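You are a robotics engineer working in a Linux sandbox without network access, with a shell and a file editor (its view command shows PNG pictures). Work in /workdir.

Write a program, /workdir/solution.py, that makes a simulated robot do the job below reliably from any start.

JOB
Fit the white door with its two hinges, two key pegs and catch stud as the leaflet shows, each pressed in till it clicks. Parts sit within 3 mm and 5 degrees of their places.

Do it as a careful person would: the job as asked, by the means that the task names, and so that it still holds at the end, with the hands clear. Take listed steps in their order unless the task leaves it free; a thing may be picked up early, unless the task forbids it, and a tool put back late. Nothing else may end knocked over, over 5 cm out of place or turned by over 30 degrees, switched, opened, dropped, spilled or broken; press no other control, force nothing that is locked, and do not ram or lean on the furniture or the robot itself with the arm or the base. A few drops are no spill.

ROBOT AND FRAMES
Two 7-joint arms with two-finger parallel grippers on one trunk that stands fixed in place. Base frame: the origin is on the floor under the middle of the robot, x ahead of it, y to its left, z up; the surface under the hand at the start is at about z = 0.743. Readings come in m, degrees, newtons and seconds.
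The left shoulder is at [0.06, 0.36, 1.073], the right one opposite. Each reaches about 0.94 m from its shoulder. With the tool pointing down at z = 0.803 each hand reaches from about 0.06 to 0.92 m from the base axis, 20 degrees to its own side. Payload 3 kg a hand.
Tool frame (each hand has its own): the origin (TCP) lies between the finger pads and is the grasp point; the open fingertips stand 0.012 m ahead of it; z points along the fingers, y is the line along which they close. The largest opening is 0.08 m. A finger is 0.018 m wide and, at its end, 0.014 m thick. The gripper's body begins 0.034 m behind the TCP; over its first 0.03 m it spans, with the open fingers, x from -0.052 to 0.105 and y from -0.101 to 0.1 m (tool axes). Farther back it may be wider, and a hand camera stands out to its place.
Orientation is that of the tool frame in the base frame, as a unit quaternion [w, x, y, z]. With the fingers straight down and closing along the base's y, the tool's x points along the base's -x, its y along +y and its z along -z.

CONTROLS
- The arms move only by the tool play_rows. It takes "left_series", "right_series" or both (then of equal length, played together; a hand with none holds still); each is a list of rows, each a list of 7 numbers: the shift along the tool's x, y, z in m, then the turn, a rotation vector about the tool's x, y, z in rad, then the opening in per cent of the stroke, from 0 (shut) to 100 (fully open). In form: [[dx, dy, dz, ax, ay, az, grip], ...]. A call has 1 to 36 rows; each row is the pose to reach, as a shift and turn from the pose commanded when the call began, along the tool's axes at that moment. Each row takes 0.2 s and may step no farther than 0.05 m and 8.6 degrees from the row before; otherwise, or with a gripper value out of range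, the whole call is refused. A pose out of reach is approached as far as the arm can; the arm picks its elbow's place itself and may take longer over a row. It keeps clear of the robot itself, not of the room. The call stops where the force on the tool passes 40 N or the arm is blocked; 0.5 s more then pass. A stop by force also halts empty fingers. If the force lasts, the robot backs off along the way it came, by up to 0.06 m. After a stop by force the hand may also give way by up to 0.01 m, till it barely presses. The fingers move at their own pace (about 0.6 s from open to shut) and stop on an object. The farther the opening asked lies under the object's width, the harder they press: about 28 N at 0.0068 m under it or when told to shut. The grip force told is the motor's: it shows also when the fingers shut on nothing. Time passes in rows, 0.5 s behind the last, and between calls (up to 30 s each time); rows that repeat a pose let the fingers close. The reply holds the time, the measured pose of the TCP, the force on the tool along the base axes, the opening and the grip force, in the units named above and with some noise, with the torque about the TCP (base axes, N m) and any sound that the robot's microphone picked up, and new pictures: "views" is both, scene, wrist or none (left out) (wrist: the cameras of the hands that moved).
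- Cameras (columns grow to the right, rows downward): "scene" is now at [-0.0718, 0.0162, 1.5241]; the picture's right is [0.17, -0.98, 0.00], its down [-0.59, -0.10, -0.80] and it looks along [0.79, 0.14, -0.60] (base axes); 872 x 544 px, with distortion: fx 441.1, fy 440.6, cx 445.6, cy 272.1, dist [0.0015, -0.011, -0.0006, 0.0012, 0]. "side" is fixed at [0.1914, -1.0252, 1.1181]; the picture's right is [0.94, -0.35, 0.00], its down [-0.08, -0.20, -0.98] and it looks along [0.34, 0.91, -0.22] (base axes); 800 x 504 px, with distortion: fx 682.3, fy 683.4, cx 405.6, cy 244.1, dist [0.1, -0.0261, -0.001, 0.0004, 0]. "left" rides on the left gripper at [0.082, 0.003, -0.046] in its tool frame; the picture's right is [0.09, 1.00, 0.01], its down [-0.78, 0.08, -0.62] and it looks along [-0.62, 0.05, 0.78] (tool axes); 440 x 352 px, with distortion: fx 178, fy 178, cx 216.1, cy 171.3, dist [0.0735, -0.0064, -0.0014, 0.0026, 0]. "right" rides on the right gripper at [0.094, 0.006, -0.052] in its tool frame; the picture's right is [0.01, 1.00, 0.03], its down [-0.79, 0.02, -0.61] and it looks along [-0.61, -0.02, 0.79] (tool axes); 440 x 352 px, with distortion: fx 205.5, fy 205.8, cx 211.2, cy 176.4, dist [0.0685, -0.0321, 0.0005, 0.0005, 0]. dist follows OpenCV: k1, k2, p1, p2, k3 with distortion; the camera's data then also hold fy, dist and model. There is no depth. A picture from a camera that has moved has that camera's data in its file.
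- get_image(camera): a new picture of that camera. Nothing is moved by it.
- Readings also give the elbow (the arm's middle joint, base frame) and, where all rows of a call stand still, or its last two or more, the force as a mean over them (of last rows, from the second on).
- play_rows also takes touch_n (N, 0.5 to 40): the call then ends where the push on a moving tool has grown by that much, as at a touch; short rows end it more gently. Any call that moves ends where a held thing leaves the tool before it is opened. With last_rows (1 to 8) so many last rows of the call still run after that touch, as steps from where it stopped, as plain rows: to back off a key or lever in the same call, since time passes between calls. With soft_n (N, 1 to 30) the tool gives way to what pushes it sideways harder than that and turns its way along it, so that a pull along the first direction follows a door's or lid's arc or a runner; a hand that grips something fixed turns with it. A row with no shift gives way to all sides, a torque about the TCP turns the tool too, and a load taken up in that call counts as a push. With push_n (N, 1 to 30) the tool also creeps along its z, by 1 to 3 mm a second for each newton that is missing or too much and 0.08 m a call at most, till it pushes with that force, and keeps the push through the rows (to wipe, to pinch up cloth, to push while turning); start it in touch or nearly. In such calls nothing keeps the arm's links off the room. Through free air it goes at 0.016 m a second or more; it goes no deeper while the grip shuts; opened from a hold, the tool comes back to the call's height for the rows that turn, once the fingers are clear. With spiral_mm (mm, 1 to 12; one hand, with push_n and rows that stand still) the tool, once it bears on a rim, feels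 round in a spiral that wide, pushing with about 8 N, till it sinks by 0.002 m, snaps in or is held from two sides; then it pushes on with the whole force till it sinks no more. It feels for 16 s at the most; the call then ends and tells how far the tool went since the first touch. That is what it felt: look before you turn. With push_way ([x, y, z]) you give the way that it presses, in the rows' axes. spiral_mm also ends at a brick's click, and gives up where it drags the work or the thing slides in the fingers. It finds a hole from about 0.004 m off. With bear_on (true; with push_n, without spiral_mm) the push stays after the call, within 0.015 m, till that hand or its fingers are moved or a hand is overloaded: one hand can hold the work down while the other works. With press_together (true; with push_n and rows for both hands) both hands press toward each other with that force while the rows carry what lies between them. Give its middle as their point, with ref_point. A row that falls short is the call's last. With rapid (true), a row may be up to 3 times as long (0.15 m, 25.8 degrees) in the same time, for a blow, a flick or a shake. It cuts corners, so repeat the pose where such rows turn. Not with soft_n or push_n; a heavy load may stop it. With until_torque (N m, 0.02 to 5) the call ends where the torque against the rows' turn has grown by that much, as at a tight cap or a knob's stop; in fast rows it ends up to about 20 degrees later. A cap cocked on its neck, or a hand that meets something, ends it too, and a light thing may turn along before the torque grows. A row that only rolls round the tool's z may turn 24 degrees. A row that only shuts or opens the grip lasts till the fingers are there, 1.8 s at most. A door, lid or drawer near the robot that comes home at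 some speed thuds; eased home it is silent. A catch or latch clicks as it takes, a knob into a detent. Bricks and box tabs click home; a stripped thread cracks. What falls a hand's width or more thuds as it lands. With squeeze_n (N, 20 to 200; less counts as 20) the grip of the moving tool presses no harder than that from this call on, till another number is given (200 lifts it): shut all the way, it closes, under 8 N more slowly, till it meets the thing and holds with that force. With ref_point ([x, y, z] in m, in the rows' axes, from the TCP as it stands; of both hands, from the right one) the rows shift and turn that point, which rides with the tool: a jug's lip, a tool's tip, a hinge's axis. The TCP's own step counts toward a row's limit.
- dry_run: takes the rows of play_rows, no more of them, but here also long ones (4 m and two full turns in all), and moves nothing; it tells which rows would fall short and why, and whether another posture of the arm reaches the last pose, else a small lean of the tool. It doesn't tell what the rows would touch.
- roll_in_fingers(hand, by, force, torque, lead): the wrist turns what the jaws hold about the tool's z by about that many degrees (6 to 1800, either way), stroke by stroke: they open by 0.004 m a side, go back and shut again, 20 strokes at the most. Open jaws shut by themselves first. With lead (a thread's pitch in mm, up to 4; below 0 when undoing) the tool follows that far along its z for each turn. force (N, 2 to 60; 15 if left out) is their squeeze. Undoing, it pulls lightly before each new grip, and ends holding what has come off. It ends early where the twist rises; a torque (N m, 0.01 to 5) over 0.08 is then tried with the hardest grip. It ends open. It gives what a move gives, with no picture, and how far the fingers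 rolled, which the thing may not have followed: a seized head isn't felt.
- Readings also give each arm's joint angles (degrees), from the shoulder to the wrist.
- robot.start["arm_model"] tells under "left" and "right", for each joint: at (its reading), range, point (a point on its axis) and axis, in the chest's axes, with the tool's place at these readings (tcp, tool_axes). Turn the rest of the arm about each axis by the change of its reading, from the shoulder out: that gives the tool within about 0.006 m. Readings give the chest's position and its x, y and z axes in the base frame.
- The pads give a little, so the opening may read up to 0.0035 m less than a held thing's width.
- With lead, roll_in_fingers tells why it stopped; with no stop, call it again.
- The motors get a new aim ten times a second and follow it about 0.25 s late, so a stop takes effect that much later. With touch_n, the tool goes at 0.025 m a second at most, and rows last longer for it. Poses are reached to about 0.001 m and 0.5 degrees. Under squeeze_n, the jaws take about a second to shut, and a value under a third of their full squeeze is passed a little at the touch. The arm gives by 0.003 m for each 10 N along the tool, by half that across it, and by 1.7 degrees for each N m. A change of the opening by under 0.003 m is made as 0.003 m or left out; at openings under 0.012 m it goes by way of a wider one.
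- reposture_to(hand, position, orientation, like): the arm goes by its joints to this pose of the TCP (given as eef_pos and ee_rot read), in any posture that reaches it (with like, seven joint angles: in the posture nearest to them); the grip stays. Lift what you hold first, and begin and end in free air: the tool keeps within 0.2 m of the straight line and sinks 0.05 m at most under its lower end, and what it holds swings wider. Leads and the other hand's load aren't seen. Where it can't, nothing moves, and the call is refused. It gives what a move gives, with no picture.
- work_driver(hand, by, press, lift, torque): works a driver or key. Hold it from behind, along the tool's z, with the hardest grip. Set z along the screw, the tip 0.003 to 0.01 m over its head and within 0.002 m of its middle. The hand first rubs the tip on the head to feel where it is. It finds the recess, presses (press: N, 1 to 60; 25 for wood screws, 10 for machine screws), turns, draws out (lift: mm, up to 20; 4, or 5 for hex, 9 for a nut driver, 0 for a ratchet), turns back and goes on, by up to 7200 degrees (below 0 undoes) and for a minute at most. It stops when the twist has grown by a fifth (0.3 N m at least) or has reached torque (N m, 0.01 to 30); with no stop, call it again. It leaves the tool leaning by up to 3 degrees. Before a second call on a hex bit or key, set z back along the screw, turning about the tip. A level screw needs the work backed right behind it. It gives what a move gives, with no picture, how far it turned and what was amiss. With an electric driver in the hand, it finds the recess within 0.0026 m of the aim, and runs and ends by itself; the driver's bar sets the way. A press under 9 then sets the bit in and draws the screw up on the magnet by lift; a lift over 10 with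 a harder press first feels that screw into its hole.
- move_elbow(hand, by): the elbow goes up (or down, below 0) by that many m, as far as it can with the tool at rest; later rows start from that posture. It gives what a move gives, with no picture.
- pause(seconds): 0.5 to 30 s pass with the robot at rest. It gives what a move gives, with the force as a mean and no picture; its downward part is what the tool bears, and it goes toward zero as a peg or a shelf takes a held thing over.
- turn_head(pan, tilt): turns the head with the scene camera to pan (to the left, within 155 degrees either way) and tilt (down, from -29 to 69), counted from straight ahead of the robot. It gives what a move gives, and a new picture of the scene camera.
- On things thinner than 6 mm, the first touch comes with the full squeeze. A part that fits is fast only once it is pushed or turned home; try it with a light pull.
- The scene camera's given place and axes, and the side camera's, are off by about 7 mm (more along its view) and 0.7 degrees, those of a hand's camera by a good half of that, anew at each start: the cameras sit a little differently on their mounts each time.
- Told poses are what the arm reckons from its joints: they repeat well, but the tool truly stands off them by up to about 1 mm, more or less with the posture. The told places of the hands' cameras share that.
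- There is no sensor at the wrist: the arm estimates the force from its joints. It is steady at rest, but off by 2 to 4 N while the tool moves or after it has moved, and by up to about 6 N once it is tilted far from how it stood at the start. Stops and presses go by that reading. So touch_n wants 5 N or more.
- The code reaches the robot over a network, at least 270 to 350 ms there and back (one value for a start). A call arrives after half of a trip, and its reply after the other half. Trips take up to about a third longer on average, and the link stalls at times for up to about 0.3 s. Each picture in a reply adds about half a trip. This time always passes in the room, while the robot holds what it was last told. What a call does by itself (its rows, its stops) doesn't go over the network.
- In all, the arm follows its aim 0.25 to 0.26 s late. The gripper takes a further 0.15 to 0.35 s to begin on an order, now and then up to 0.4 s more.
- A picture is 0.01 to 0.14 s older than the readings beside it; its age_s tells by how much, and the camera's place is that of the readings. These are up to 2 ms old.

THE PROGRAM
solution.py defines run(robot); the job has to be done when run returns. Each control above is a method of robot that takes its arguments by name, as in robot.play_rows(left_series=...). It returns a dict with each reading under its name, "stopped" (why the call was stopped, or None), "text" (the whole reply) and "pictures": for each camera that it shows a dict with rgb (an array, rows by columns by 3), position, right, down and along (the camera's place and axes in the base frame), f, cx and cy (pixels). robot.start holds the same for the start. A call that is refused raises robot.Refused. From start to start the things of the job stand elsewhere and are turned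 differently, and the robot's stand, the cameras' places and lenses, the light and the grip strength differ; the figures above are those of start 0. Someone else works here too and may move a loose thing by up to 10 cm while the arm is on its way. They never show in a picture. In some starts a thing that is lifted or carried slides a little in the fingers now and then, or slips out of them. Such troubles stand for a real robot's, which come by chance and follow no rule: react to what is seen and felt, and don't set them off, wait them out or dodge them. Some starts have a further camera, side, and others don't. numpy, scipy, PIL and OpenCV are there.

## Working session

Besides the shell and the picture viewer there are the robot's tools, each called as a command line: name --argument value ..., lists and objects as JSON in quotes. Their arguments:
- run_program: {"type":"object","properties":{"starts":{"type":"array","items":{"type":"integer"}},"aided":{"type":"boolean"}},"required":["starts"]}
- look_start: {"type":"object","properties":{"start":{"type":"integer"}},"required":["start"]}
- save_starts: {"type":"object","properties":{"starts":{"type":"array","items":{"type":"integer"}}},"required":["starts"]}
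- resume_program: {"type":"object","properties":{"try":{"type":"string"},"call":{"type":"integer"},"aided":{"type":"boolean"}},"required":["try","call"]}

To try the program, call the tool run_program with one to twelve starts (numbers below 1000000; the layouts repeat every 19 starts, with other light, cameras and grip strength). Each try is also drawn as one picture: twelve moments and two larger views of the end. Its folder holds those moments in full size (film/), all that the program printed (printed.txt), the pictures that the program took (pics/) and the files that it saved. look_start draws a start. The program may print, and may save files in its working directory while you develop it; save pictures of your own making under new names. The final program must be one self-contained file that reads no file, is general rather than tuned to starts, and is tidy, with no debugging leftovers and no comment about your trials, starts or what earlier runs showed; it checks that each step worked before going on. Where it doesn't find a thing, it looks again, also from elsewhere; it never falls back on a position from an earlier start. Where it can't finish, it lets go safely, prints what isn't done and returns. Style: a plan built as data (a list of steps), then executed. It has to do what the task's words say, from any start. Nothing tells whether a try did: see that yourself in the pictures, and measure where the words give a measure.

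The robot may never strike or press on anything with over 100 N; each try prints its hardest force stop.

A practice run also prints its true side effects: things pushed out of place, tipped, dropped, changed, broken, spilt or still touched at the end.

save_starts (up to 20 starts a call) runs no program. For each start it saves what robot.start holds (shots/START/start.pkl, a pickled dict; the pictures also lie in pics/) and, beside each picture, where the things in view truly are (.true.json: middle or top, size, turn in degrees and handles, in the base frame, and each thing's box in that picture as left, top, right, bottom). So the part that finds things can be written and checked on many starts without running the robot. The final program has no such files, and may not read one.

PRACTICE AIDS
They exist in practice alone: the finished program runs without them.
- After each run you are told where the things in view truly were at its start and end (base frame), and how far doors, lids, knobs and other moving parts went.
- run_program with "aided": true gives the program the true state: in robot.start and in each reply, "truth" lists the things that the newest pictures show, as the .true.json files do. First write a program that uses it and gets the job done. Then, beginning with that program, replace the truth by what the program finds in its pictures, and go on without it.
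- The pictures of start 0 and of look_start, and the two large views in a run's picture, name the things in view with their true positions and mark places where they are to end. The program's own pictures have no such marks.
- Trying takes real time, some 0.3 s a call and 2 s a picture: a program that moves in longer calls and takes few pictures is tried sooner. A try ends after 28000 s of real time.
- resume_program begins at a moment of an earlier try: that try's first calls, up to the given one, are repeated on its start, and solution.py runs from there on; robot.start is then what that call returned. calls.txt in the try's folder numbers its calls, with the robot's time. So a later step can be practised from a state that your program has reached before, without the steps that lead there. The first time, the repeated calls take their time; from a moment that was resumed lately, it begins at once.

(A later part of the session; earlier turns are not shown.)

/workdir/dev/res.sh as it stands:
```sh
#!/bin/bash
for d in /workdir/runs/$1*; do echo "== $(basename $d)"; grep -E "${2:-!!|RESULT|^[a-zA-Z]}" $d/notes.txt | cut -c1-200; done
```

```bash
cd /workdir && cat src/f_cell.py src/h_skills.py src/i_main.py
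```

```text
# ---------------------------------------------------------------- the work cell

class Cell:
    """The robot's latest readings and what is known about the things on the bench."""

    def __init__(self, robot):
        self.robot, self.state = robot, robot.start
        self.arms = {name: Arm(self, name) for name in ('left', 'right')}
        self.leaflet = LEAFLET.grown(np.array([0.02, 0.15, 0])).moved(shift(0.16))
        self.unseen = [WORK_AREA]
        self.loose, self.fitted, self.mishaps = [], [], []
        self.seats, self.seat_at_work = {}, None
        self.surveys = 0

    @property
    def clock(self):
        return self.state['clock']

    def call(self, control, **arguments):
        """Works a control, and listens for a part that clicks home or one that comes loose."""
        self.state = getattr(self.robot, control)(**arguments)
        if re.search(r'heard:.*pop', self.state['text']):
            for seat in self.seats.values():
                seat.home = False
        if re.search(r'heard:.*(snap|click)', self.state['text']) and self.seat_at_work:
            self.seat_at_work.home = True
        return self.state

    def covers(self):
        """What stays put and may hide a loose part."""
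        return [*RAILS, *JIG, self.leaflet, *(box for part in self.fitted for box in part.boxes())]

    def fixtures(self):
        return [TABLE, PANELS, *ROOM, *self.covers()]

    def obstacles(self, without=None):
        parts = [box for part in self.loose + self.fitted if part is not without for box in part.boxes()]
        return [TABLE, PANELS, *RAILS, *JIG, *ROOM, self.leaflet, *self.unseen, *parts]

    def best_arm(self, reaches, part):
        """The arm and the reach that are best for working on the part."""
        found = [(arm, reach) for arm in self.arms.values()
                 for reach in arm.feasible(reaches, self.obstacles(part), SNUG, 5)]
        if not found:
            raise Trouble(f'neither hand gets at the {part.kind.name}')
        return min(found, key=lambda pair: pair[0].effort(pair[1]))

    def study(self, arm, view):
        read_cues(view, arm.white, self.covers()[len(RAILS):])
        return view


def find_door(cell):
    """Takes the arms out of the head's view and finds the door roughly."""
    for arm in cell.arms.values():
        arm.move(shift(0.36, 0.35 * arm.side - 0.05, 1.1) @ DOWN, pace=0.04)
        arm.home = arm.joints
    pan = cell.state['head pan, tilt'][0]
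    for swing, tilt in ((0, 42), (-15, 36), (15, 48)):
        picture = cell.call('turn_head', pan=pan + swing, tilt=tilt)['pictures']['scene']
        view = View(picture, told_camera(picture))
        match, bench = spot_door(view, TABLE_HEIGHT)
        if match > 0.4:
            for arm in cell.arms.values():
                arm.bench = calibrate([view], bench, (7, 0.7), 8)[0]
            return
    raise Trouble('the door is not to be seen')


def measure_door(cell, name):
    """Measures the door, and how the camera sits, with one hand: by the holes and by a touch."""
    arm = cell.arms[name]
    sights = [(0, 0, 0.3, 0, -10), (-0.03, 0, 0.17, 0, -10), (0.03, 0.05, 0.22, -70, 0),
              (-0.03, 0, 0.17, -150, 0), (-0.02, 0, 0.18, 60, 0), (0.06, 0.07, 0.2, 0, 10)]
    views = []
    for swing in (0, 25):
        views += [arm.look(np.array([x, y * arm.side, DOOR_TOP]), distance, yaw * arm.side + swing, tilt)
                  for x, y, distance, yaw, tilt in sights]
        bench, _, count, misfit = calibrate(views, arm.bench)
        if count >= 20 and misfit < 0.5:
            break
    else:
        raise Trouble(f"the {name} camera does not make out the door's holes")
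    arm.bench, arm.white = bench, door_white(views)
    arm.move(opening=0)
    spots = [shift(x, y * arm.side, DOOR_TOP + FINGERTIP) @ DOWN for x, y in ((-0.1, 0.06), (-0.1, 0.15))]
    reach = arm.choose([Reach(k, from_above(spot), 0) for k, spot in enumerate(spots)], ROOM, 0)
    arm.travel(reach.posture)
    if not arm.lower(reach.way[1], 0.007, 0.007):
        raise Trouble('the door is not felt where it is seen')
    arm.move(wait=6, push_n=TOUCH)
    rise = arm.pose[2, 3] - reach.way[1][2, 3]
    arm.move(reach.way[0])
    arm.move(opening=STROKE)
    if abs(rise) < 0.005:
        arm.bench, arm.lens_fix = calibrate(views, bench @ shift(z=rise), height_doubt=0.15)[:2]
    if arm.other.white is None:
        arm.other.bench = arm.bench
    note('measured', name, count, misfit, rise, arm.bench[:3, 3])


def survey(cell):
    """Looks the whole bench over for the fittings that are still loose, each time from somewhat elsewhere."""
    sights = [(-0.06, 0.06, 0, -15), (0.12, 0.08, 0, 0), (0, 0.3, -50, -15),
              (-0.08, 0.3, 0, -15), (0.1, 0.3, 0, -15), (0, 0.3, 50, -15)]
    swing, outward = ((0, 0), (20, -0.03), (-20, 0.06))[cell.surveys % 3]
    cell.surveys += 1
    views = {}
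    for arm in sorted(cell.arms.values(), key=lambda arm: arm.pose[2, 3]):
        arm.spread(STROKE)
        views[arm] = [arm.look(np.array([x, (y + outward) * arm.side, 0]), 0.26, yaw * arm.side + swing, tilt)
                      for x, y, yaw, tilt in sights]
    cell.leaflet = LEAFLET.moved(find_leaflet([view for some in views.values() for view in some]))
    every = [cell.study(arm, view) for arm, some in views.items() for view in some]
    found = [part for part in find_parts(every, list(COUNTS), (-0.21, 0.3), (-0.48, 0.5), cell.covers(), 4)
             if cell.leaflet.distance(part.middle) > 0.025 or part.score > CLEAR_SCORE]
    for seat in cell.seats.values():
        if seat not in cell.fitted and not any(overlap(part, seat) for part in found if part.rest == STANDING and part.kind is HINGE):
            standing = fit_part(nearest_views(every, seat), seat, cell.covers(), (1, 1, 5, 5, 5, 1))
            note('standing', standing)
            if standing.score > FAIR_SCORE:
                cell.fitted.append(seat)
    found = [part for part in found if not any(overlap(part, seat) for seat in cell.fitted)]
    cell.loose = []
    for kind, count in COUNTS.items():
        missing = count - sum(part.kind is kind for part in cell.fitted)
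        cell.loose += [part for part in found if part.kind is kind][:missing]
    cell.unseen = []
    note('views', views, cell)
    note('survey', found[:9])


# ---------------------------------------------------------------- handling a part

IN_HOLE = {STUD: 2.5 * MM, PEG: 2.5 * MM, HINGE: 6 * MM}
GRIPPING_TIME = 7.5


def tool_yaw(pose):
    return heading(pose[:3, 1]) - 90


def locate(cell, views, part, span):
    """The part as the views show it: where it is thought to be, or else within the span of there."""
    seen = fit_part(views, part, cell.covers(), ON_FLOOR)
    others = [other for other in cell.loose + cell.fitted if other is not part]
    for found in find_parts(views, [part.kind], *part.middle[:2, None] + (-span, span), cell.covers(), 3):
        if (found.score > seen.score + 0.08 and (seen.score < CLEAR_SCORE or overlap(found, seen))
                and not any(overlap(found, other) for other in others)):
            return found
    return seen


def inspect(cell, arm, part, yaw):
    """Looks at a loose part from close by, from more sides if need be, and corrects its pose; returns the views."""
    arm.spread(STROKE)
    views = []
    for swing, farther in ((0, 0), (45, 0), (-45, 0.06), (0, 0.1)):
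        distance = 0.1 + 0.9 * part.kind.tall + farther
        views.append(cell.study(arm, arm.look(part.middle, distance, yaw + swing, 10 * (part.rest == STANDING), 15)))
        for some, needed in ((views[-1:], CLEAR_SCORE), (views, FAIR_SCORE))[:len(views)]:
            seen = locate(cell, some, part, 0.11)
            note('look', arm, part, seen)
            if seen.score > needed:
                part.pose, part.rest = seen.pose, seen.rest
                return some
    raise Trouble(f'the {part.kind.name} is not where it was')


def creeping(cell, arm, part):
    """Watches a part under the hand; if it creeps on, puts it down as lying where it will be when it is gripped."""
    then = cell.clock
    cell.call('pause', seconds=1)
    seen = locate(cell, [cell.study(arm, arm.snap())], part, 0.03)
    speed = (seen.middle - part.middle) * (1, 1, 0) / (cell.clock - then)
    note('hover', arm, part, seen)
    if seen.score < FAIR_SCORE or not 0.7 * MM < length(speed) < 7 * MM:
        return False
    part.pose = shift(*speed * GRIPPING_TIME) @ seen.pose
    return True


def approach(cell, arm, grip, part):
    """Brings the hand over a loose part and returns the reach for it, or None if it now calls for another grip."""
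    for again in range(3):
        before = replace(part)
        views = inspect(cell, arm, part, tool_yaw(part.pose @ grip.tool))
        moved, boxes = strayed(part, before), cell.obstacles(part)
        reach = min(arm.feasible(ways_to_take(part, grip), boxes, SNUG, 5), key=arm.effort, default=None)
        if reach is None or (moved > 0.01 and reach.cost > 2.5):
            return None
        held = inverse(part.pose) @ reach.way[1]
        arm.spread(reach.opening + 0.014 * arm.can_spread(reach.way[0], reach.opening, reach.opening + 0.014))
        arm.travel(reach.posture)
        close = cell.study(arm, arm.snap())
        seen = locate(cell, [close], part, 0.03)
        note('hover', arm, part, seen)
        if seen.score > FAIR_SCORE and strayed(part, seen) < 0.004:
            part.pose = fit_part([*views, close], part, cell.covers(), ON_FLOOR, reaches=(2.5, 1.5)).pose
            return replace(reach, way=from_above(part.pose @ held))
        if again and moved < 0.002:
            return reach
        if seen.score > CLEAR_SCORE and part.kind is not HINGE:
            part.pose = seen.pose
            if creeping(cell, arm, part):
                way = from_above(part.pose @ held)
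                if arm.feasible([replace(reach, way=[arm.pose, *way])], boxes, SNUG):
                    return replace(reach, way=way)
    raise Trouble(f'the {part.kind.name} does not keep still')


def take(cell, arm, grip, part):
    """Grips a loose part and lifts it; tells whether it still lay right for that grip."""
    reach = approach(cell, arm, grip, part)
    if reach is None:
        return False
    above, goal = reach.way
    arm.move(above, reach.opening, wait=3)
    if arm.lower(goal, 0.004, 0):
        if arm.pose[2, 3] > goal[2, 3] + 0.0025:
            note('met', arm, goal)
            raise Trouble(f'the fingers met something beside the {part.kind.name}')
        arm.move(shift(z=FLOOR_GAP) @ arm.pose)
    arm.shut(grip.width)
    note('shut', arm, grip.width)
    if not max(grip.width - 0.0055, 0.003) < arm.reading('width') < grip.width + 0.002:
        arm.move(opening=reach.opening, wait=2)
        raise Trouble(f'the {part.kind.name} is not squarely between the fingers')
    cell.loose.remove(part)
    arm.load = Part(part.kind, inverse(grip.tool), part.rest)
    arm.move(above, pace=0.008)
    return True


def check_load(cell, arm):
    """Looks whether a turned part has slid in the fingers; along the line of sight only a long slide shows."""
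    view = cell.study(arm, arm.snap(-0.0015))
    held = replace(arm.load, pose=arm.pose @ arm.load.pose)
    seen = fit_part([view], held, [], (5, 1, 5, 0, 0, 0), arm.pose, (4, 2.5, 1.5, 1.5))
    note('held', arm, held, seen, view)
    sight = (arm.load.middle - arm.lens[:3, 3]) * (1, 0, 1)
    sight /= length(sight)
    if seen.score > LEAST_SCORE:
        for way, doubt in ((sight, 4 * MM), (np.cross(sight, Y), MM)):
            slide = (seen.middle - held.middle) @ arm.pose[:3, :3] @ way
            arm.load.pose = shift(*way * (slide - np.clip(slide, -doubt, doubt))) @ arm.load.pose


def set_down(cell, arm, grip, place):
    """Sets the held part down and lets go of it, slowly, so that it neither rolls nor topples."""
    reach = arm.choose(ways_to_put(place, grip), cell.obstacles(), SNUG)
    arm.travel(reach.posture)
    above, goal = reach.way
    arm.lower(goal, 0.008, 0.005)
    note('down', arm, goal)
    arm.load = None
    cell.loose.append(place)
    arm.move(opening=arm.reading('width') + 0.004, wait=4)
    arm.move(opening=reach.opening, wait=2)
    arm.move(above, pace=0.008)


def shove(cell, part):
    """Pushes a part that cannot be gripped as it lies to a better place."""
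    arm, reach = cell.best_arm(ways_to_shove(cell, part), part)
    before = replace(part)
    inspect(cell, arm, part, tool_yaw(reach.way[0]))
    if strayed(part, before) > 0.003:
        return
    arm.spread(0)
    arm.travel(reach.posture)
    if arm.lower(reach.way[1], 0.004, 0):
        arm.move(shift(z=FLOOR_GAP) @ arm.pose)
    arm.move(reach.way[-1] @ inverse(reach.way[1]) @ arm.pose, pace=0.0025, touch_n=TOUCH + 2)
    note('shoved', arm, reach.way[-1])
    arm.move(shift(z=HOVER) @ arm.pose, pace=0.004)
    part.pose = reach.note @ part.pose
    inspect(cell, arm, part, tool_yaw(reach.way[0]))


def aim(cell, arm, grip, seat, hole):
    """Measures the hole anew, from about where the hand will be, for the door has some play in its jig."""
    yaw = tool_yaw(arm.choose(ways_to_insert(seat, grip), cell.fixtures(), SNUG).way[0])
    arm.spread(STROKE)
    for swing in (0, 40):
        view = arm.look(np.array([hole[0] * MM, hole[1] * MM, DOOR_TOP]), 0.15, yaw + swing, -10)
        centre = hole_centre(view, np.array(hole) * MM)
        if centre is not None:
            note('hole', arm.name, (centre / MM - hole[:2]).round(1))
            seat.pose = seat.kind.seat(centre / MM)
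            return


def press(arm, seat, lowest):
    """Presses down, harder and harder, till a click is heard or the tool has sunk to the lowest height."""
    for force in (12, 18, 24, 30, 30):
        if not seat.home and arm.pose[2, 3] > lowest:
            arm.push(force, 7)
            note('push', arm, force)
    if not seat.home and arm.pose[2, 3] > lowest:
        arm.move(shift(z=-0.012) @ arm.pose, pace=0.4 * MM, touch_n=34)
        note('push', arm, 34)


def insert(cell, arm, grip, seat):
    """Brings the held part into its hole, pushes it as far as the fingers can go, and lets go."""
    kind = seat.kind
    reach = arm.choose(ways_to_insert(seat, grip), cell.obstacles(), SNUG)
    arm.travel(reach.posture)
    if kind is not HINGE:
        check_load(cell, arm)
    goal = reach.way[1] @ inverse(arm.load.pose @ grip.tool)
    entry = entry_depth(kind, grip)

    def depth():
        return entry + goal[2, 3] - arm.pose[2, 3]

    arm.move(shift(z=entry + 0.012) @ goal, pace=0.006, touch_n=TOUCH)
    touched = arm.lower(goal, entry + 0.003, 0.004 * (entry == kind.sunk))
    note('entered', arm, goal, depth())
    if depth() < -0.007 or (entry == kind.sunk and not touched):
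        raise Trouble(f'the {kind.name} does not meet the door where it should')
    if depth() < IN_HOLE[kind]:
        arm.push(10, 6)
        note('rim', arm, goal, depth())
    if depth() < IN_HOLE[kind] and not seat.home:
        rim = depth()
        arm.push(12, 10, slant=0, spiral_mm=6)
        note('spiral', arm, goal, depth())
        if depth() - min(rim, 0) < IN_HOLE[kind] and not seat.home:
            raise Trouble(f'the {kind.name} does not go into its hole')
    press(arm, seat, goal[2, 3] + (-0.005 if entry == kind.sunk else 0.003))
    note('inserted', arm, goal, depth())
    arm.load = None
    cell.fitted.append(seat)
    arm.move(opening=reach.opening, wait=3)
    arm.move(shift(z=HOVER) @ arm.pose, pace=0.008)


def press_home(cell, seat):
    """Presses on the top of a part that stands in its hole, with a fingertip, till it is home."""
    top = apply(seat.pose, [8 * MM * (seat.kind is HINGE), 0, seat.kind.tall])
    reaches = [Reach(abs(tilt) / 10, from_above(shift(*top) @ attitude(yaw, tilt) @ shift(0, -0.005, -FINGERTIP)), 0)
               for yaw in range(0, 360, 30) for tilt in (0, 12, 24, 36)]
    arm, reach = cell.best_arm(reaches, seat)
    above, goal = reach.way
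    arm.spread(0)
    arm.travel(reach.posture)
    if arm.lower(goal, 0.012, 0.004):
        note('top', arm, goal)
        press(arm, seat, goal[2, 3] - 0.004)
        seat.home = seat.home or abs(arm.pose[2, 3] - goal[2, 3]) < 0.0015
    note('top', arm, goal)
    arm.move(above, pace=0.008)
    if not seat.home:
        cell.fitted.remove(seat)
        raise Trouble(f'the {seat.kind.name} has not clicked home')


def bring(cell, seat, hole):
    """Plans the way of a loose part into the seat and follows it, as long as the part lies as planned."""
    plans = [(*plan_carries(cell, part, seat), part) for part in cell.loose if part.kind is seat.kind]
    if not plans:
        raise Trouble(f'no loose {seat.kind.name} is to be seen')
    _, carries, part = min(plans, key=lambda plan: plan[0] + 10 * (0 < plan[2].score < FAIR_SCORE))
    note('plan', carries)
    if not carries:
        shove(cell, part)
    for carry in carries:
        cell.mishaps.append((carry.arm, carry.grip))
        if carry.place is seat:
            aim(cell, carry.arm, carry.grip, seat, hole)
        taken = take(cell, carry.arm, carry.grip, part)
        if taken:
            part = carry.place
            (insert if part is seat else set_down)(cell, carry.arm, carry.grip, part)
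        cell.mishaps.pop()
        if not taken:
            return


def fit(cell, kind, hole):
    """Fits one part of that kind into the hole, unless one is home there."""
    seat = cell.seat_at_work = cell.seats.setdefault(hole, Part(kind, kind.seat(hole)))
    if cell.unseen:
        survey(cell)
    for _ in range(5):
        if seat not in cell.fitted:
            bring(cell, seat, hole)
    if seat not in cell.fitted:
        raise Trouble(f'the {kind.name} cannot be gripped')
    if not seat.home:
        press_home(cell, seat)
    note('RESULT', cell, seat)


def secure(cell):
    """Goes over the fittings again if one has been heard to come loose."""
    for hole, seat in cell.seats.items():
        if not seat.home:
            fit(cell, seat.kind, hole)
    if not all(seat.home for seat in cell.seats.values()):
        raise Trouble('a fitting has come loose')


def let_go(cell):
    """Takes the hands up from the work and sets down what they hold."""
    for arm in cell.arms.values():
        if arm.pose[2, 3] < 0.12:
            arm.move(shift(z=HOVER) @ arm.pose, pace=0.008)
        if arm.load:
            grip = Grip(inverse(arm.load.pose), arm.reading('width'))
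            reaches = [reach for place in free_places(cell, arm.load) for reach in ways_to_put(place, grip)]
            set_down(cell, arm, grip, arm.choose(reaches, cell.obstacles(), SNUG).note[0])
    cell.unseen = [WORK_AREA]


def withdraw(cell):
    if any(arm.load for arm in cell.arms.values()):
        let_go(cell)
    for arm in cell.arms.values():
        arm.park()


# ---------------------------------------------------------------- the plan

PLAN = [
    ('find the door', find_door),
    ('measure the door with the right hand', measure_door, 'right'),
    ('measure the door with the left hand', measure_door, 'left'),
    ('find the fittings', survey),
    ('fit the catch stud', fit, STUD, STUD_HOLE),
    ('fit the far key peg', fit, PEG, PEG_HOLES[0]),
    ('fit the near key peg', fit, PEG, PEG_HOLES[1]),
    ('fit the right hinge', fit, HINGE, CUP_HOLES[0]),
    ('fit the left hinge', fit, HINGE, CUP_HOLES[1]),
    ('make sure that all is home', secure),
    ('take the hands away', withdraw),
]
ATTEMPTS = 8


def attempt(cell, title, action, arguments):
    """Does one step, beginning it anew after trouble; tells whether it got done."""
    for again in range(ATTEMPTS):
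        try:
            if again:
                let_go(cell)
            action(cell, *arguments)
            return True
        except (Trouble, cell.robot.Refused) as trouble:
            print(f'{title}: {trouble}')
    return False


def run(robot):
    cell = Cell(robot)
    for k, (title, action, *arguments) in enumerate(PLAN):
        if not attempt(cell, title, action, arguments):
            attempt(cell, 'take the hands away', withdraw, [])
            print('Not done:', ', '.join(step[0] for step in PLAN[k:] if step[1] is not withdraw))
            return
    print('Done: all five fittings have clicked home.')
```

```bash
cd /workdir && cat src/g_grips.py; cat dev/dbg.py; cat dev/build.sh
```

```text
# ---------------------------------------------------------------- grips, and how to get from one to the next

@dataclass(eq=False)
class Grip:
    """The tool's pose in a part's frame, and the part's width between the pads."""
    tool: np.ndarray
    width: float
    cost: float = 0.0
    inserts: bool = False
    usual: bool = False
    squares: bool = False
    rest: int = LYING


@dataclass(eq=False)
class Carry:
    """One leg of a part's way into the door."""
    arm: Arm
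    grip: Grip
    place: Part


def pads_at(x, z, slant, flip, roll=0.0):
    """The tool with its pads' middle at (x, z) mm; it comes from a part's free end at a slant of 0, from +x at 90."""
    return shift(x * MM, 0, z * MM) @ turn(Z, roll) @ turn(Y, slant) @ DOWN @ turn(Z, flip) @ shift(z=-PAD_MIDDLE)


def off_floor(kind, tool, height=FLOOR_GAP, rest=LYING):
    """The tool, drawn back between its pads till the fingertips clear what the part lies on."""
    tips = np.vstack([box.corners() for box in finger_boxes(0.024)[::3]])
    upward = kind.rests[rest][2, :3]
    across = upward * (1, 1, 0)
    back = across - tool[:3, 1] * (tool[:3, 1] @ across)
    rise = max(0, height - apply(kind.rests[rest] @ tool, tips)[:, 2].min())
    return shift(*back * rise / (back @ upward)) @ tool


def girth(points):
    """How far apart the pads are when the fingers just touch these points, given in the tool's frame."""
    _, y, z = points[(np.abs(points[:, 0]) < 0.0095) & (points[:, 2] < FINGERTIP + 0.5 * MM)].T
    return 2 * np.max(np.abs(y) - np.select([z < -0.017, z < -0.007], [0.002, 0.004]), initial=0)


def grips_across(kind, x, z, width, slants, rolls, cost, usual, rest=LYING):
    """Grips across a lying part at (x, z) mm, as far as the pads get a good hold there and on nothing thicker."""
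    grips, outward = [], np.sign(z * MM - kind.tall / 2)
    for flip, slant, roll, high in itertools.product((0, 180), slants, rolls, (0,) if kind is HINGE else (0, 3.5)):
        for aside in (0, 2, 4):
            tool = pads_at(x, z + outward * aside, slant, flip, roll + heading(kind.rests[rest][2]))
            tool = off_floor(kind, tool, FLOOR_GAP + high * MM, rest)
            tipped = angle_between((kind.rests[rest] @ tool)[:3, 2], -Z)
            if (apply(inverse(tool), [x * MM, 0, z * MM])[2] < FINGERTIP - 0.002 and (tipped > 25 or not high)
                    and 0.9 * width * bool(aside) <= girth(apply(inverse(tool), kind.points)) / MM < width + 1):
                grips.append(Grip(tool, width * MM, cost + tipped / 200 + abs(roll) / 15 + high / 5 + aside / 20,
                                  usual=slant in usual and not roll and not high,
                                  squares=kind is not STUD and not cost, rest=rest))
                break
    return grips


def round_grips(kind, firm, slants, others):
    """Grips on a turned part: across it at the given (station, width, cost), or from end to end."""
    grips = [Grip(off_floor(kind, pads_at(0, firm[0], slant, flip)), firm[1] * MM, max(0, slant - 40) / 100, True)
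             for flip in (0, 180) for slant in slants]
    for z, width, cost in others:
        grips += grips_across(kind, 0, z, width, (45, 53, 62, 75, 90, 105, 118, 127, 135), (-18, -10, 0, 10, 18),
                              cost, () if cost else (75, 90, 105))
    for flip, swing, aside in itertools.product((0, 180), range(-45, 46, 15), (-4, 0, 4)):
        tool = shift(0, aside * MM) @ pads_at(0, kind.tall / MM / 2, 90, flip + 90, swing)
        grips.append(Grip(off_floor(kind, tool), kind.tall, 1.0 + abs(swing) / 200 + abs(aside) / 15))
    return grips


def hinge_grips():
    """Grips on the arm or a dowel of a lying hinge, and from above on the arm of one that stands."""
    grips = [grip for z, usual in ((42, ()), (57, (72, 102)), (72, (57, 72, 87)))
             for rest, width in ((LYING, 17), (2, 17), (3, 15), (4, 15), (5, 22), (6, 22))
             for grip in grips_across(HINGE, 8, z, width, range(57, 148, 15), (0,), 0, usual, rest)]
    for flip, side, swing in itertools.product((90, 270), (-1, 1), (0, 15, 28)):
        tool = shift(-8 * MM, 27 * MM * side, 7 * MM) @ turn(Y, 12) @ pads_at(0, 0, 90, flip, swing * side)
        grips.append(Grip(off_floor(HINGE, tool), 13 * MM, 1.8 + swing / 200))
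    for flip, slant, (roll, width) in itertools.product((0, 180), (-40, -28, -15, 0, 15, 28, 40), ((0, 17), (90, 15))):
        grips.append(Grip(pads_at(8, 64, slant, flip, roll), width * MM, abs(slant) / 100 + roll / 450, True))
    return grips


GRIPS = {STUD: round_grips(STUD, (20, 16), (30, 40, 50, 60), [(17, 16, 0), (33, 10.5, 1.0), (1, 6.7, 0.6)]),
         PEG: round_grips(PEG, (29.5, 13), (30, 40, 50), [(31, 13, 0), (49, 21, 0.6), (10, 18, 0.6), (1, 9.7, 0.6)]),
         HINGE: hinge_grips()}


def free_places(cell, part):
    """Where the part may be set down to be gripped anew; the door's sunk panels keep it from rolling off."""
    kind = part.kind
    lying = LYING if part.rest == STANDING else part.rest
    spots = [(0, y, yaw, lying, 0) for y in (-0.089, 0.089) for yaw in range(0, 360, 45)]
    if kind is HINGE:
        spots += [(x, y, yaw, STANDING, 0) for x in (-0.035, 0.02) for y in (-0.095, 0.095) for yaw in range(0, 360, 30)]
        spots += [(x, 0.32, yaw, lying, 0) for x in (-0.08, 0.02) for yaw in range(0, 360, 45)]
    else:
        spots += [(-0.035, y, yaw, lying, 0) for y in (-0.089, 0.089) for yaw in (-45, -20, 0, 20, 45)]
        spots += [(-0.1, y, yaw, lying, 2 if kind is STUD else 0.5) for y in (-0.12, -0.06, 0.06, 0.12)
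                  for yaw in (-20, 0, 20)]
    others = [box for other in cell.loose + cell.fitted if other is not part for box in other.boxes()]
    places = [Part(kind, kind.resting(x, y, yaw, rest), rest, risk=risk) for x, y, yaw, rest, risk in spots]
    return [place for place in places if clearance(place.skin()[None], others)[0] > 0.02]


def ways_to_take(part, grip):
    """Reaches for the grip, also cramped ones and ones askew, after which the closing fingers turn the part."""
    tool, points, reaches = part.pose @ grip.tool, apply(part.pose, part.kind.points), []
    if tool[2, 2] > 0.1:
        return []
    for skew in (0, -12, 12, -25, 25, -38, 38) if grip.squares else (0,) if part.kind is STUD and grip.inserts else (0, -12, 12):
        pose = shift(*tool[:3, 3]) @ turn(Z, skew) @ shift(*-tool[:3, 3]) @ tool
        local = apply(inverse(pose), points)
        width = grip.width + 0.03 * abs(np.tan(np.radians(skew)))
        if HAND_BODY[0].distance(local).min() > 0.003 and girth(local) < width + 0.006:
            reaches += [Reach(2 * grip.cost + cost + abs(skew) / 9, from_above(pose),
                              max(width, girth(local)) + 2 * play, (part, grip))
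                        for play, cost in ((0.007, 0), (0.0035, 0.8), (0.002, 2.2))]
    return reaches


def ways_to_put(place, grip, spins=(0,)):
    return [Reach(grip.cost + place.risk, from_above(place.pose @ turn(Z, spin) @ grip.tool),
                  min(grip.width + 0.02, STROKE), (place, grip)) for spin in spins]


def entry_depth(kind, grip):
    """How far the part can go into its hole before the fingers come down on the door."""
    tips = np.vstack([box.corners() for box in finger_boxes(grip.width)])
    return min(kind.sunk, apply(grip.tool, tips)[:, 2].min() - FLOOR_GAP)


def ways_to_insert(seat, grip):
    reaches = ways_to_put(seat, grip, (0,) if seat.kind is HINGE else range(0, 360, 15))
    short = shift(z=seat.kind.sunk - entry_depth(seat.kind, grip))
    return [replace(reach, way=[reach.way[0], short @ reach.way[1]]) for reach in reaches]


def ways_to_shove(cell, part):
    """Reaches that push a part along with shut fingers, to where it has more room or lies nearer."""
    points = np.vstack([apply(part.pose, part.kind.points), part.boxes()[0].skin(0.005)])
    floor, top = points[:, 2].min(), points[:, 2].max()
    walls = [box for box in cell.obstacles(part) if box.corners()[:, 2].max() > floor + 0.003]
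    tools, costs = [], []
    for yaw, tilt, high in itertools.product(range(0, 360, 15), (0, 20, 36, 45), (0, 0.3, 0.55)):
        tool = attitude(yaw, tilt)
        tools.append(shift(z=floor + FLOOR_GAP + high * (top - floor) - apply(tool, FINGER_SKINS[0])[:, 2].min()) @ tool)
        costs.append(tilt / 100 + 3 * high)

    def stretch(point):
        return max(0.8, min(length((point - arm.shoulder)[:2]) for arm in cell.arms.values()))

    reaches = []
    for bearing in range(0, 360, 15):
        way = turn(Z, bearing)[:3, 0]
        behind = part.middle + way * (((points - part.middle) @ way).min() - 0.016)
        starts = shift(*behind[:2]) @ np.array(tools)
        clear = np.flatnonzero(np.minimum(*Arm.hand_room(starts, 0, part.boxes() + walls)) > MM)
        for far in (0.02, 0.045, 0.075):
            room = clearance(points + np.linspace(0, far, 9)[:, None, None] * way, walls, cap=0.02)
            end = part.middle + far * way
            cost = 100 * (stretch(end) - stretch(part.middle) + room[0] - room[-1]) + 5 * far
            if room.min() > min(room[0], 0) - MM and end[0] > TABLE_FRONT + 0.07 and cost < 0.4:
                steps = [shift(*share * (far + 0.005) * way) for share in (0.3, 0.65, 1)]
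                reaches += [Reach(cost + costs[k], from_above(starts[k]) + [step @ starts[k] for step in steps], 0,
                                  shift(*far * way)) for k in clear]
    return reaches


def cheapest_chain(links, start, goal):
    """The cheapest chain of nodes from the start to the goal, over links (node, node, cost) that go both ways."""
    best = {start: (0.0, [start])}
    for _ in range(8):
        for a, b, cost in links:
            for here, there in ((a, b), (b, a)):
                if here in best and best[here][0] + cost < best.get(there, (np.inf,))[0]:
                    best[there] = best[here][0] + cost, best[here][1] + [there]
    return best.get(goal, (np.inf, []))


def plan_carries(cell, part, seat):
    """The cost and the legs of the best way of a part into its seat."""
    boxes, places, links = cell.obstacles(part), free_places(cell, part), []
    suited = [grip for grip in GRIPS[part.kind] if grip.inserts or grip.rest in {place.rest for place in places}]
    inserting = [grip for grip in suited if grip.inserts]
    usual = [grip for grip in suited if grip.usual]
    ways = [reach for grip in suited for reach in ways_to_take(part, grip)]
    for arm in cell.arms.values():
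        takes = arm.feasible(ways, boxes, SNUG, 24)
        takes += arm.feasible([reach for grip in inserting for reach in ways_to_take(part, grip)[:2]], boxes, SNUG)
        grips = dict.fromkeys([reach.note[1] for reach in takes] + inserting + usual)
        puts = [reach for place in places for grip in grips for reach in ways_to_put(place, grip)]
        puts += [reach for grip in inserting for reach in ways_to_insert(seat, grip)]
        for reach in takes + arm.feasible(puts, boxes, SNUG):
            place, grip = reach.note
            links.append((place, (arm, grip), 1 + reach.cost + 1.5 * cell.mishaps.count((arm, grip))))
    cost, chain = cheapest_chain(links, part, seat)
    return cost, [Carry(*hold, place) for hold, place in zip(chain[1::2], chain[2::2])]


# ======== development only ========
import pickle, time
np.set_printoptions(suppress=True, precision=4, linewidth=200)
_LOG=[]; _SV=[]; _TR=[]; _CELL=[]; _N=[0]
def _brief(r):
    keys=('clock','left_','right_','chest','head pan','left joints','right joints','stops so far')
    t=' | '.join(l for l in r['text'].split('\n') if not l.startswith(keys))
    return t.replace('the force on the tool changed by as much as was asked','touch').split('; the commanded')[0]
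def _truth(arm,part):
    t=[x for x in arm.cell.state.get('truth',[]) if x['name']==part.kind.name]
    if not t: return ''
    x=min(t,key=lambda x:length(apply(inverse(arm.bench),x['centre'])-part.middle))
    return f"true{((apply(inverse(arm.bench@part.pose),x['centre'])-part.kind.middle)/MM).round(1)} dtilt {x['tilt']-angle_between(part.pose[:3,2],Z):.0f}"
def _gs(g):
    t=g.tool; p=apply(t,[0,0,PAD_MIDDLE])/MM
    return f"w{g.width/MM:.0f}z{p[2]:.0f}a{np.degrees(np.arctan2(-t[0,2],-t[2,2])):.0f}/{np.degrees(np.arcsin(t[1,2])):.0f}"
def _s(x):
    if isinstance(x,Part): return f"{x.kind.name[-4:].strip()}{x.rest}({x.middle[0]/MM:.0f},{x.middle[1]/MM:.0f},{heading(x.pose[:3,0] if abs(x.pose[2,2])>0.9 else -x.pose[:3,2]):.0f})"+(f"{x.score:.2f}" if x.score else '')
    if isinstance(x,Carry): return f"{x.arm.name[0]}:{_gs(x.grip)}->{_s(x.place)}"
    if isinstance(x,list): return ' '.join(_s(y) for y in x)
    if isinstance(x,(float,np.floating)): return f'{x:.4g}'
    return str(x)
def _rel(a,b):
    d=inverse(a.pose)@b.pose
    return f"d{((apply(d,a.kind.middle)-a.kind.middle)/MM).round(1)} r{np.degrees(rotvec(d)).round(1)}"
def note(tag,*a):
    head=f'{_N[0]:4d} {tag}'
    if tag=='views':
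        c=a[1]; arm=c.arms['left']
        _SV.append(dict(views=[(v.picture,v.pose,[(b.pose,b.half) for b in v.screens],k.white) for k,vs in a[0].items() for v in vs],fitted=[(p.kind.name,p.pose) for p in c.fitted],bench=arm.bench,truth=list({(t['name'],tuple(t['centre'])):t for tt in _TR[-12:] for t in tt}.values())))
    elif tag=='RESULT':
        c,seat=a; arm=max(c.arms.values(),key=lambda x:np.abs(x.joints-x.home).max()); v=arm.snap(); _TR.clear()
        _LOG.append((f'done{_N[0]}',v.picture,v.pose,[(b.pose,b.half) for b in v.screens],arm.white,seat.kind.name,seat.pose,seat.pose,arm.pose,arm.bench,c.state.get('truth')))
        print(head,seat.kind.name,seat.home,_truth(arm,seat))
    elif tag in('hover','held','look'):
        arm,p,q=a[:3]; print(head,arm.name[0],_s(q),_rel(p,q),_truth(arm,p),'w',arm.reading('width'))
        v=arm.cell._last; _LOG.append((f'{tag}{_N[0]}',v.picture,v.pose,[(b.pose,b.half) for b in v.screens],arm.white,p.kind.name,p.pose,q.pose,arm.pose,arm.bench,arm.cell.state.get('truth')))
    elif a and isinstance(a[0],Arm):
        arm=a[0]; rest=[((arm.pose[:3,3]-x[:3,3])/MM).round(1) if isinstance(x,np.ndarray) and x.shape==(4,4) else x for x in a[1:]]
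        print(head,arm.name[0],*[_s(x) for x in rest],'F',arm.force.round(0),'w',arm.reading('width'),_brief(arm.cell.state))
    else: print(head,*[_s(x) for x in a])
_call,_study,_run=Cell.call,Cell.study,run
def _c(self,control,**k):
    _N[0]+=1
    try: r=_call(self,control,**k)
    except self.robot.Refused as e:
        print(f'{_N[0]:4d} !! refused',control,e); raise
    b=_brief(r)
    if k.get('views'): _TR.append(r.get('truth',[]))
    if ('heard' in b or r['stopped']) and not k.get('push_n') and not (k.get('touch_n') and b.endswith('touch') and 'heard' not in b): print(f'{_N[0]:4d} !!',control,b)
    return r
def _st(self,arm,view):
    self._last=view; return _study(self,arm,view)
Cell.call,Cell.study=_c,_st
def run(robot):
    t=time.process_time()
    try: _run(robot)
    finally:
        pickle.dump(_LOG,open('log.pkl','wb')); pickle.dump(_SV,open('sv.pkl','wb')); print('cpu',round(time.process_time()-t))
#!/bin/bash
cd /workdir
cat src/[a-i]_*.py dev/dbg.py > dev/core.py
# the printed text goes to a file, so that the run's reply stays short
(cat dev/core.py; cat <<'X'
import builtins as _b
_f=open('notes.txt','w')
def print(*a):
    _b.print(*a,file=_f,flush=True)
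    if str(a[0]).startswith(('Not done','Done')): _b.print(*a)
X
) > solution.py
```

```bash
cd /workdir && dev/res.sh 020 | cut -c1-220
```

```text
== 020_start101
 113 RESULT catch stud True true[-0.1 -0.9 -0.5] dtilt 0
 155 RESULT key peg True true[-0.6 -0.5 -0.5] dtilt 2
 197 RESULT key peg True true[-0.7 -0.7 -0.5] dtilt 1
 241 RESULT cup hinge True true[-0.2 -0.9  0. ] dtilt 0
 259 !! play_rows stopped in row 6 (left hand): the held thing left the tool
fit the left hinge: the cup hinge has slipped out of the fingers
 332 RESULT cup hinge True true[-0.5  1.8  0.1] dtilt 0
Done: all five fittings have clicked home.
cpu 104
== 020_start102
  95 RESULT catch stud True true[ 0.5 -0.4 -0.2] dtilt 0
 143 RESULT key peg True true[-0.3 -0.2 -1.5] dtilt 1
 187 RESULT key peg True true[-0.4 -0.5 -0.2] dtilt 1
 234 RESULT cup hinge True true[-0.6 -0.3  0.3] dtilt 0
 298 RESULT cup hinge True true[-0.5  0.3 -1. ] dtilt 0
Done: all five fittings have clicked home.
cpu 75
== 020_start103
  99 RESULT catch stud True true[ 0.2  0.3 -0.3] dtilt 0
 145 RESULT key peg True true[ 0.1  0.4 -0.3] dtilt 1
 189 !! play_rows stopped in row 3 (left hand): the force on the tool passed its limit at 40 N (the readings are from after the stop)
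 189 RESULT key peg True true[-0.2 -0.3 -0.3] dtilt 1
 234 RESULT cup hinge True true[-1.1 -0.2  0.2] dtilt 0
 300 RESULT cup hinge True true[-0.5 -0.1  0.2] dtilt 0
Done: all five fittings have clicked home.
cpu 80
== 020_start107
 101 RESULT catch stud True true[ 1.4 -0.3  0.2] dtilt 0
 142 RESULT key peg True true[-0.1 -0.2 -0.4] dtilt 1
 184 RESULT key peg True true[-0.2 -0.7 -0.4] dtilt 0
 231 RESULT cup hinge True true[0.9 0.4 0.7] dtilt 0
 248 !! reposture_to stopped (left hand): the held thing left the tool
fit the left hinge: the cup hinge has slipped out of the fingers
 313 !! play_rows stopped in row 6 (left hand): the held thing left the tool
fit the left hinge: the cup hinge has slipped out of the fingers
 407 RESULT cup hinge True true[0.3 1.  0.7] dtilt 0
Done: all five fittings have clicked home.
cpu 143
== 020_start112
 113 RESULT catch stud True true[-0.1 -0.5  0.5] dtilt 0
 160 RESULT key peg True true[-0.1 -1.3  0.5] dtilt 1
 203 RESULT key peg True true[-0.3  0.6 -0.6] dtilt 1
 254 RESULT cup hinge True true[-0.1 -0.8  1. ] dtilt 0
 301 RESULT cup hinge True true[-0.1  0.2  1. ] dtilt 0
Done: all five fittings have clicked home.
cpu 76
== 020_start113
  95 RESULT catch stud True true[-0.3  0.  -0.4] dtilt 0
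 144 !! play_rows stopped in row 15 (left hand): the force on the tool passed its limit at 43 N (the readings are from after the stop)
 153 RESULT key peg True true[0.4 0.8 0.6] dtilt 5
 196 RESULT key peg True true[-1.2 -0.   0.3] dtilt 2
 248 RESULT cup hinge True true[-1.  -0.1  0.1] dtilt 0
 294 RESULT cup hinge True true[-0.1 -0.6  0.1] dtilt 0
Done: all five fittings have clicked home.
cpu 76
== 020_start114
  97 RESULT catch stud True true[ 0.   0.1 -0.1] dtilt 0
 140 RESULT key peg True true[-0.8 -0.2  0.9] dtilt 2
 167 RESULT key peg True true[-0.5  0.2 -0.1] dtilt 1
 219 RESULT cup hinge True true[-0.6 -0.1  0.4] dtilt 0
 291 RESULT cup hinge True true[-0.3  0.3  0.4] dtilt 0
Done: all five fittings have clicked home.
cpu 76
== 020_start115
fit the catch stud: the catch stud does not keep still
 155 RESULT catch stud True true[ 0.1  0.1 -0.5] dtilt 0
 202 RESULT key peg True true[-0.1  0.6 -0.5] dtilt 1
 244 RESULT key peg True true[ 0.2  0.7 -0.2] dtilt 1
 293 RESULT cup hinge True true[-0.7  0.2  0. ] dtilt 0
 357 RESULT cup hinge True true[-0.3  0.1  0.3] dtilt 0
Done: all five fittings have clicked home.
cpu 105
== 020_start116
 107 RESULT catch stud True true[ 0.4  0.3 -0.6] dtilt 0
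 148 RESULT key peg True true[-0.8  0.5  0.4] dtilt 2
 193 RESULT key peg True true[-0.7 -0.7  0.6] dtilt 1
 249 RESULT cup hinge True true[-1.  -0.2  1.1] dtilt 0
 323 RESULT cup hinge True true[-0.1 -0.3  1.1] dtilt 0
Done: all five fittings have clicked home.
cpu 81
== 020_start117
  99 RESULT catch stud True true[ 0.8 -0.5  0.3] dtilt 0
 146 RESULT key peg True true[ 0.5 -0.   0.3] dtilt 1
 189 RESULT key peg True true[ 1.1  0.1 -0.1] dtilt 0
 237 RESULT cup hinge True true[ 0.1 -1.2  0.8] dtilt 0
 284 RESULT cup hinge True true[0.2 0.9 0.4] dtilt 0
Done: all five fittings have clicked home.
cpu 78
== 020_start123
 133 RESULT catch stud True true[ 0.4 -0.1 -0.1] dtilt 0
 180 RESULT key peg True true[-0.3  0.5 -0.1] dtilt 1
 226 RESULT key peg True true[0.7 0.2 0. ] dtilt 0
 290 RESULT cup hinge True true[0.2 0.  0.4] dtilt 0
 356 RESULT cup hinge True true[0.1 0.  0.4] dtilt 0
Done: all five fittings have clicked home.
cpu 90
== 020_start125
  95 RESULT catch stud True true[-0.4  0.3  0.1] dtilt 0
 136 RESULT key peg True true[-0.1 -0.4 -0. ] dtilt 1
 182 RESULT key peg True true[-0.   0.3 -0. ] dtilt 1
 227 RESULT cup hinge True true[0.4 0.  0.6] dtilt 0
 294 RESULT cup hinge True true[-0.5 -0.   0.5] dtilt 0
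Done: all five fittings have clicked home.
cpu 79
```

```bash
cd /workdir && awk '$1>=160 && $1<=192' runs/020_start103/notes.txt | cut -c1-260; echo; awk '$1>=96 && $1<=155' runs/020_start113/notes.txt | cut -c1-260; sed -n 185,192p runs/020_start103/calls.txt | cut -c1-260; sed -n 138,155p runs/020_start113/calls.txt | cut -c1-260
```

```text
 161 down r [-0.2  0.   0.6] F [1. 1. 0.] w 0.0086 stopped in row 11 (right hand): touch
 168 hole left [-0.1 -0.3]
 170 look l peg0(-99,-120,-0)0.75 d[ 0.   0.  -0.8] r[-0.4 -0.  -0. ] true[-0.5 -0.3 -0.5] dtilt -0 w 0.08
 173 hover l peg0(-100,-120,-1)0.75 d[-0.  -0.1  0.6] r[-0.2  0.  -0. ] true[-0.5 -0.4  0.3] dtilt -0 w 0.0409
 177 shut l 0.013 F [ 2. -0.  3.] w 0.012 
 181 held l peg0(-34,-0,165)0.41 d[-1.3 -0.3  0.1] r[-0.  0.  0.] true[-0.9 -0.1  0.3] dtilt -0 w 0.012
 184 entered l [-0.2 -0.2  5.8] 0.006218 F [ 2. -3. -1.] w 0.012 stopped in row 13 (left hand): touch
 185 push l 12 F [ 2. -3. 11.] w 0.012 
 186 push l 18 F [ 3. -2. 18.] w 0.012 
 187 push l 24 F [ 7. -3. 23.] w 0.012 heard: snap
 187 inserted l [-0.5  0.2 -0.6] 0.01262 F [ 7. -3. 23.] w 0.012 heard: snap
 189 !! play_rows stopped in row 3 (left hand): the force on the tool passed its limit at 40 N (the readings are from after the stop)
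 189 RESULT key peg True true[-0.2 -0.3 -0.3] dtilt 1
 190 plan l:w17z72a87/0->inge1(-35,-95,-150) r:w17z64a-15/0->inge0(102,-130,0)

  96 plan l:w13z31a90/0->peg0(-100,-120,-0) l:w13z30a30/0->peg0(35,0,0)
  99 look l peg0(-137,-338,-44)0.82 d[-0.   0.4  0.1] r[ 0.1 -0.   0. ] true[-0.6  0.4  0.7] dtilt -0 w 0.0796
 102 hover l peg0(-137,-338,-44)0.73 d[ 0.   0.1 -0.1] r[-0.1  0.  -0. ] true[-0.6 -0.   0.7] dtilt -0 w 0.0416
 106 shut l 0.013 F [-2. -0.  2.] w 0.0116 
 110 down l [ 0.4 -0.2  0.2] F [-0.  0.  1.] w 0.0112 stopped in row 9 (left hand): touch
 116 hole left [-0.1 -0.2]
 118 look l peg0(-100,-120,1)0.68 d[-0.  -0.1  0.2] r[ 0.9 -0.   0. ] true[-0.6 -0.2  1.2] dtilt -0 w 0.0796
 121 hover l peg0(-101,-120,-0)0.73 d[-0.   0.1  0.4] r[-1.  0. -0.] true[-0.6 -0.1  1. ] dtilt -0 w 0.0408
 125 shut l 0.013 F [ 1. -0.  1.] w 0.012 
 133 held l peg0(35,-6,90)0.27 d[-6.2 -0.3  0.2] r[ 0.  0. -0.] true[-5.5  0.4  0.6] dtilt 1 w 0.0116
 136 entered l [ 0.2  0.3 11.6] 0.0004477 F [ 1.  1. -2.] w 0.0116 stopped in row 9 (left hand): touch
 137 rim l [ 0.3  1.9 10.9] 0.001148 F [-2.  2. 11.] w 0.0116 
 138 spiral l [0.5 7.9 4.3] 0.007748 F [ 0. -0. -0.] w 0.0116 the left tool went since the first touch: [-0.0006, 0.0062, -0.0066] | stopped in row 10 (left hand): it sank and bears again, or is held from two sides
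 139 push l 12 F [-2. -0. 12.] w 0.0116 
 140 push l 18 F [-1. -0. 19.] w 0.0116 
 141 push l 24 F [ 1. -1. 25.] w 0.0116 
 142 push l 30 F [ 1. -2. 30.] w 0.0116 
 143 push l 30 F [ 1. -2. 30.] w 0.0116 
 144 !! play_rows stopped in row 15 (left hand): the force on the tool passed its limit at 43 N (the readings are from after the stop)
 144 push l 34 F [-2. -0.  3.] w 0.0116 stopped in row 15 (left hand): the force on the tool passed its limit at 43 N (the readings are from after the stop)
 144 inserted l [0.5 8.9 0.9] 0.01115 F [-2. -0.  3.] w 0.0116 stopped in row 15 (left hand): the force on the tool passed its limit at 43 N (the readings are from after the stop)
 150 top l [0.9 0.2 6.8] F [-2. -1.  1.] w 0.0 stopped in row 10 (left hand): touch
 151 push l 12 F [-2. -1. 13.] w 0.0 
 152 push l 18 F [ 0. -3. 18.] w 0.0 heard: snap
 152 top l [-0.9 -1.1  0.9] F [ 0. -3. 18.] w 0.0 heard: snap
 153 RESULT key peg True true[0.4 0.8 0.6] dtilt 5
 154 plan r:w13z31a62/0->peg0(-100,-120,-0) r:w13z30a30/0->peg0(-35,0,0)
185 427.4 s play_rows
186 429.6 s play_rows
187 431.8 s play_rows
188 434.0 s play_rows
189 435.2 s play_rows
190 436.4 s play_rows
191 450.0 s play_rows
192 452.2 s play_rows
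138 340.5 s play_rows
139 342.7 s play_rows
140 344.9 s play_rows
141 347.1 s play_rows
142 349.4 s play_rows
143 351.6 s play_rows
144 355.4 s play_rows
145 357.6 s play_rows
146 359.6 s play_rows
147 361.1 s play_rows
148 363.3 s reposture_to
149 365.9 s play_rows
150 368.7 s play_rows
151 370.9 s play_rows
152 373.1 s play_rows
153 375.1 s play_rows
154 376.4 s play_rows
155 380.5 s play_rows
```

```bash
cd /workdir && ls runs/020_start113 runs/020_start113/film | head -60; cat runs/020_start113/printed.txt | tail -30
```

```text
runs/020_start113:
calls.txt
film
film.png
log.pkl
notes.txt
pics
printed.txt
solution.py
sv.pkl

runs/020_start113/film:
00_0s.png
01_23s.png
02_63s.png
03_92s.png
04_118s.png
05_151s.png
06_233s.png
07_295s.png
08_366s.png
09_457s.png
10_648s.png
11_721s.png
Done: all five fittings have clicked home.
```

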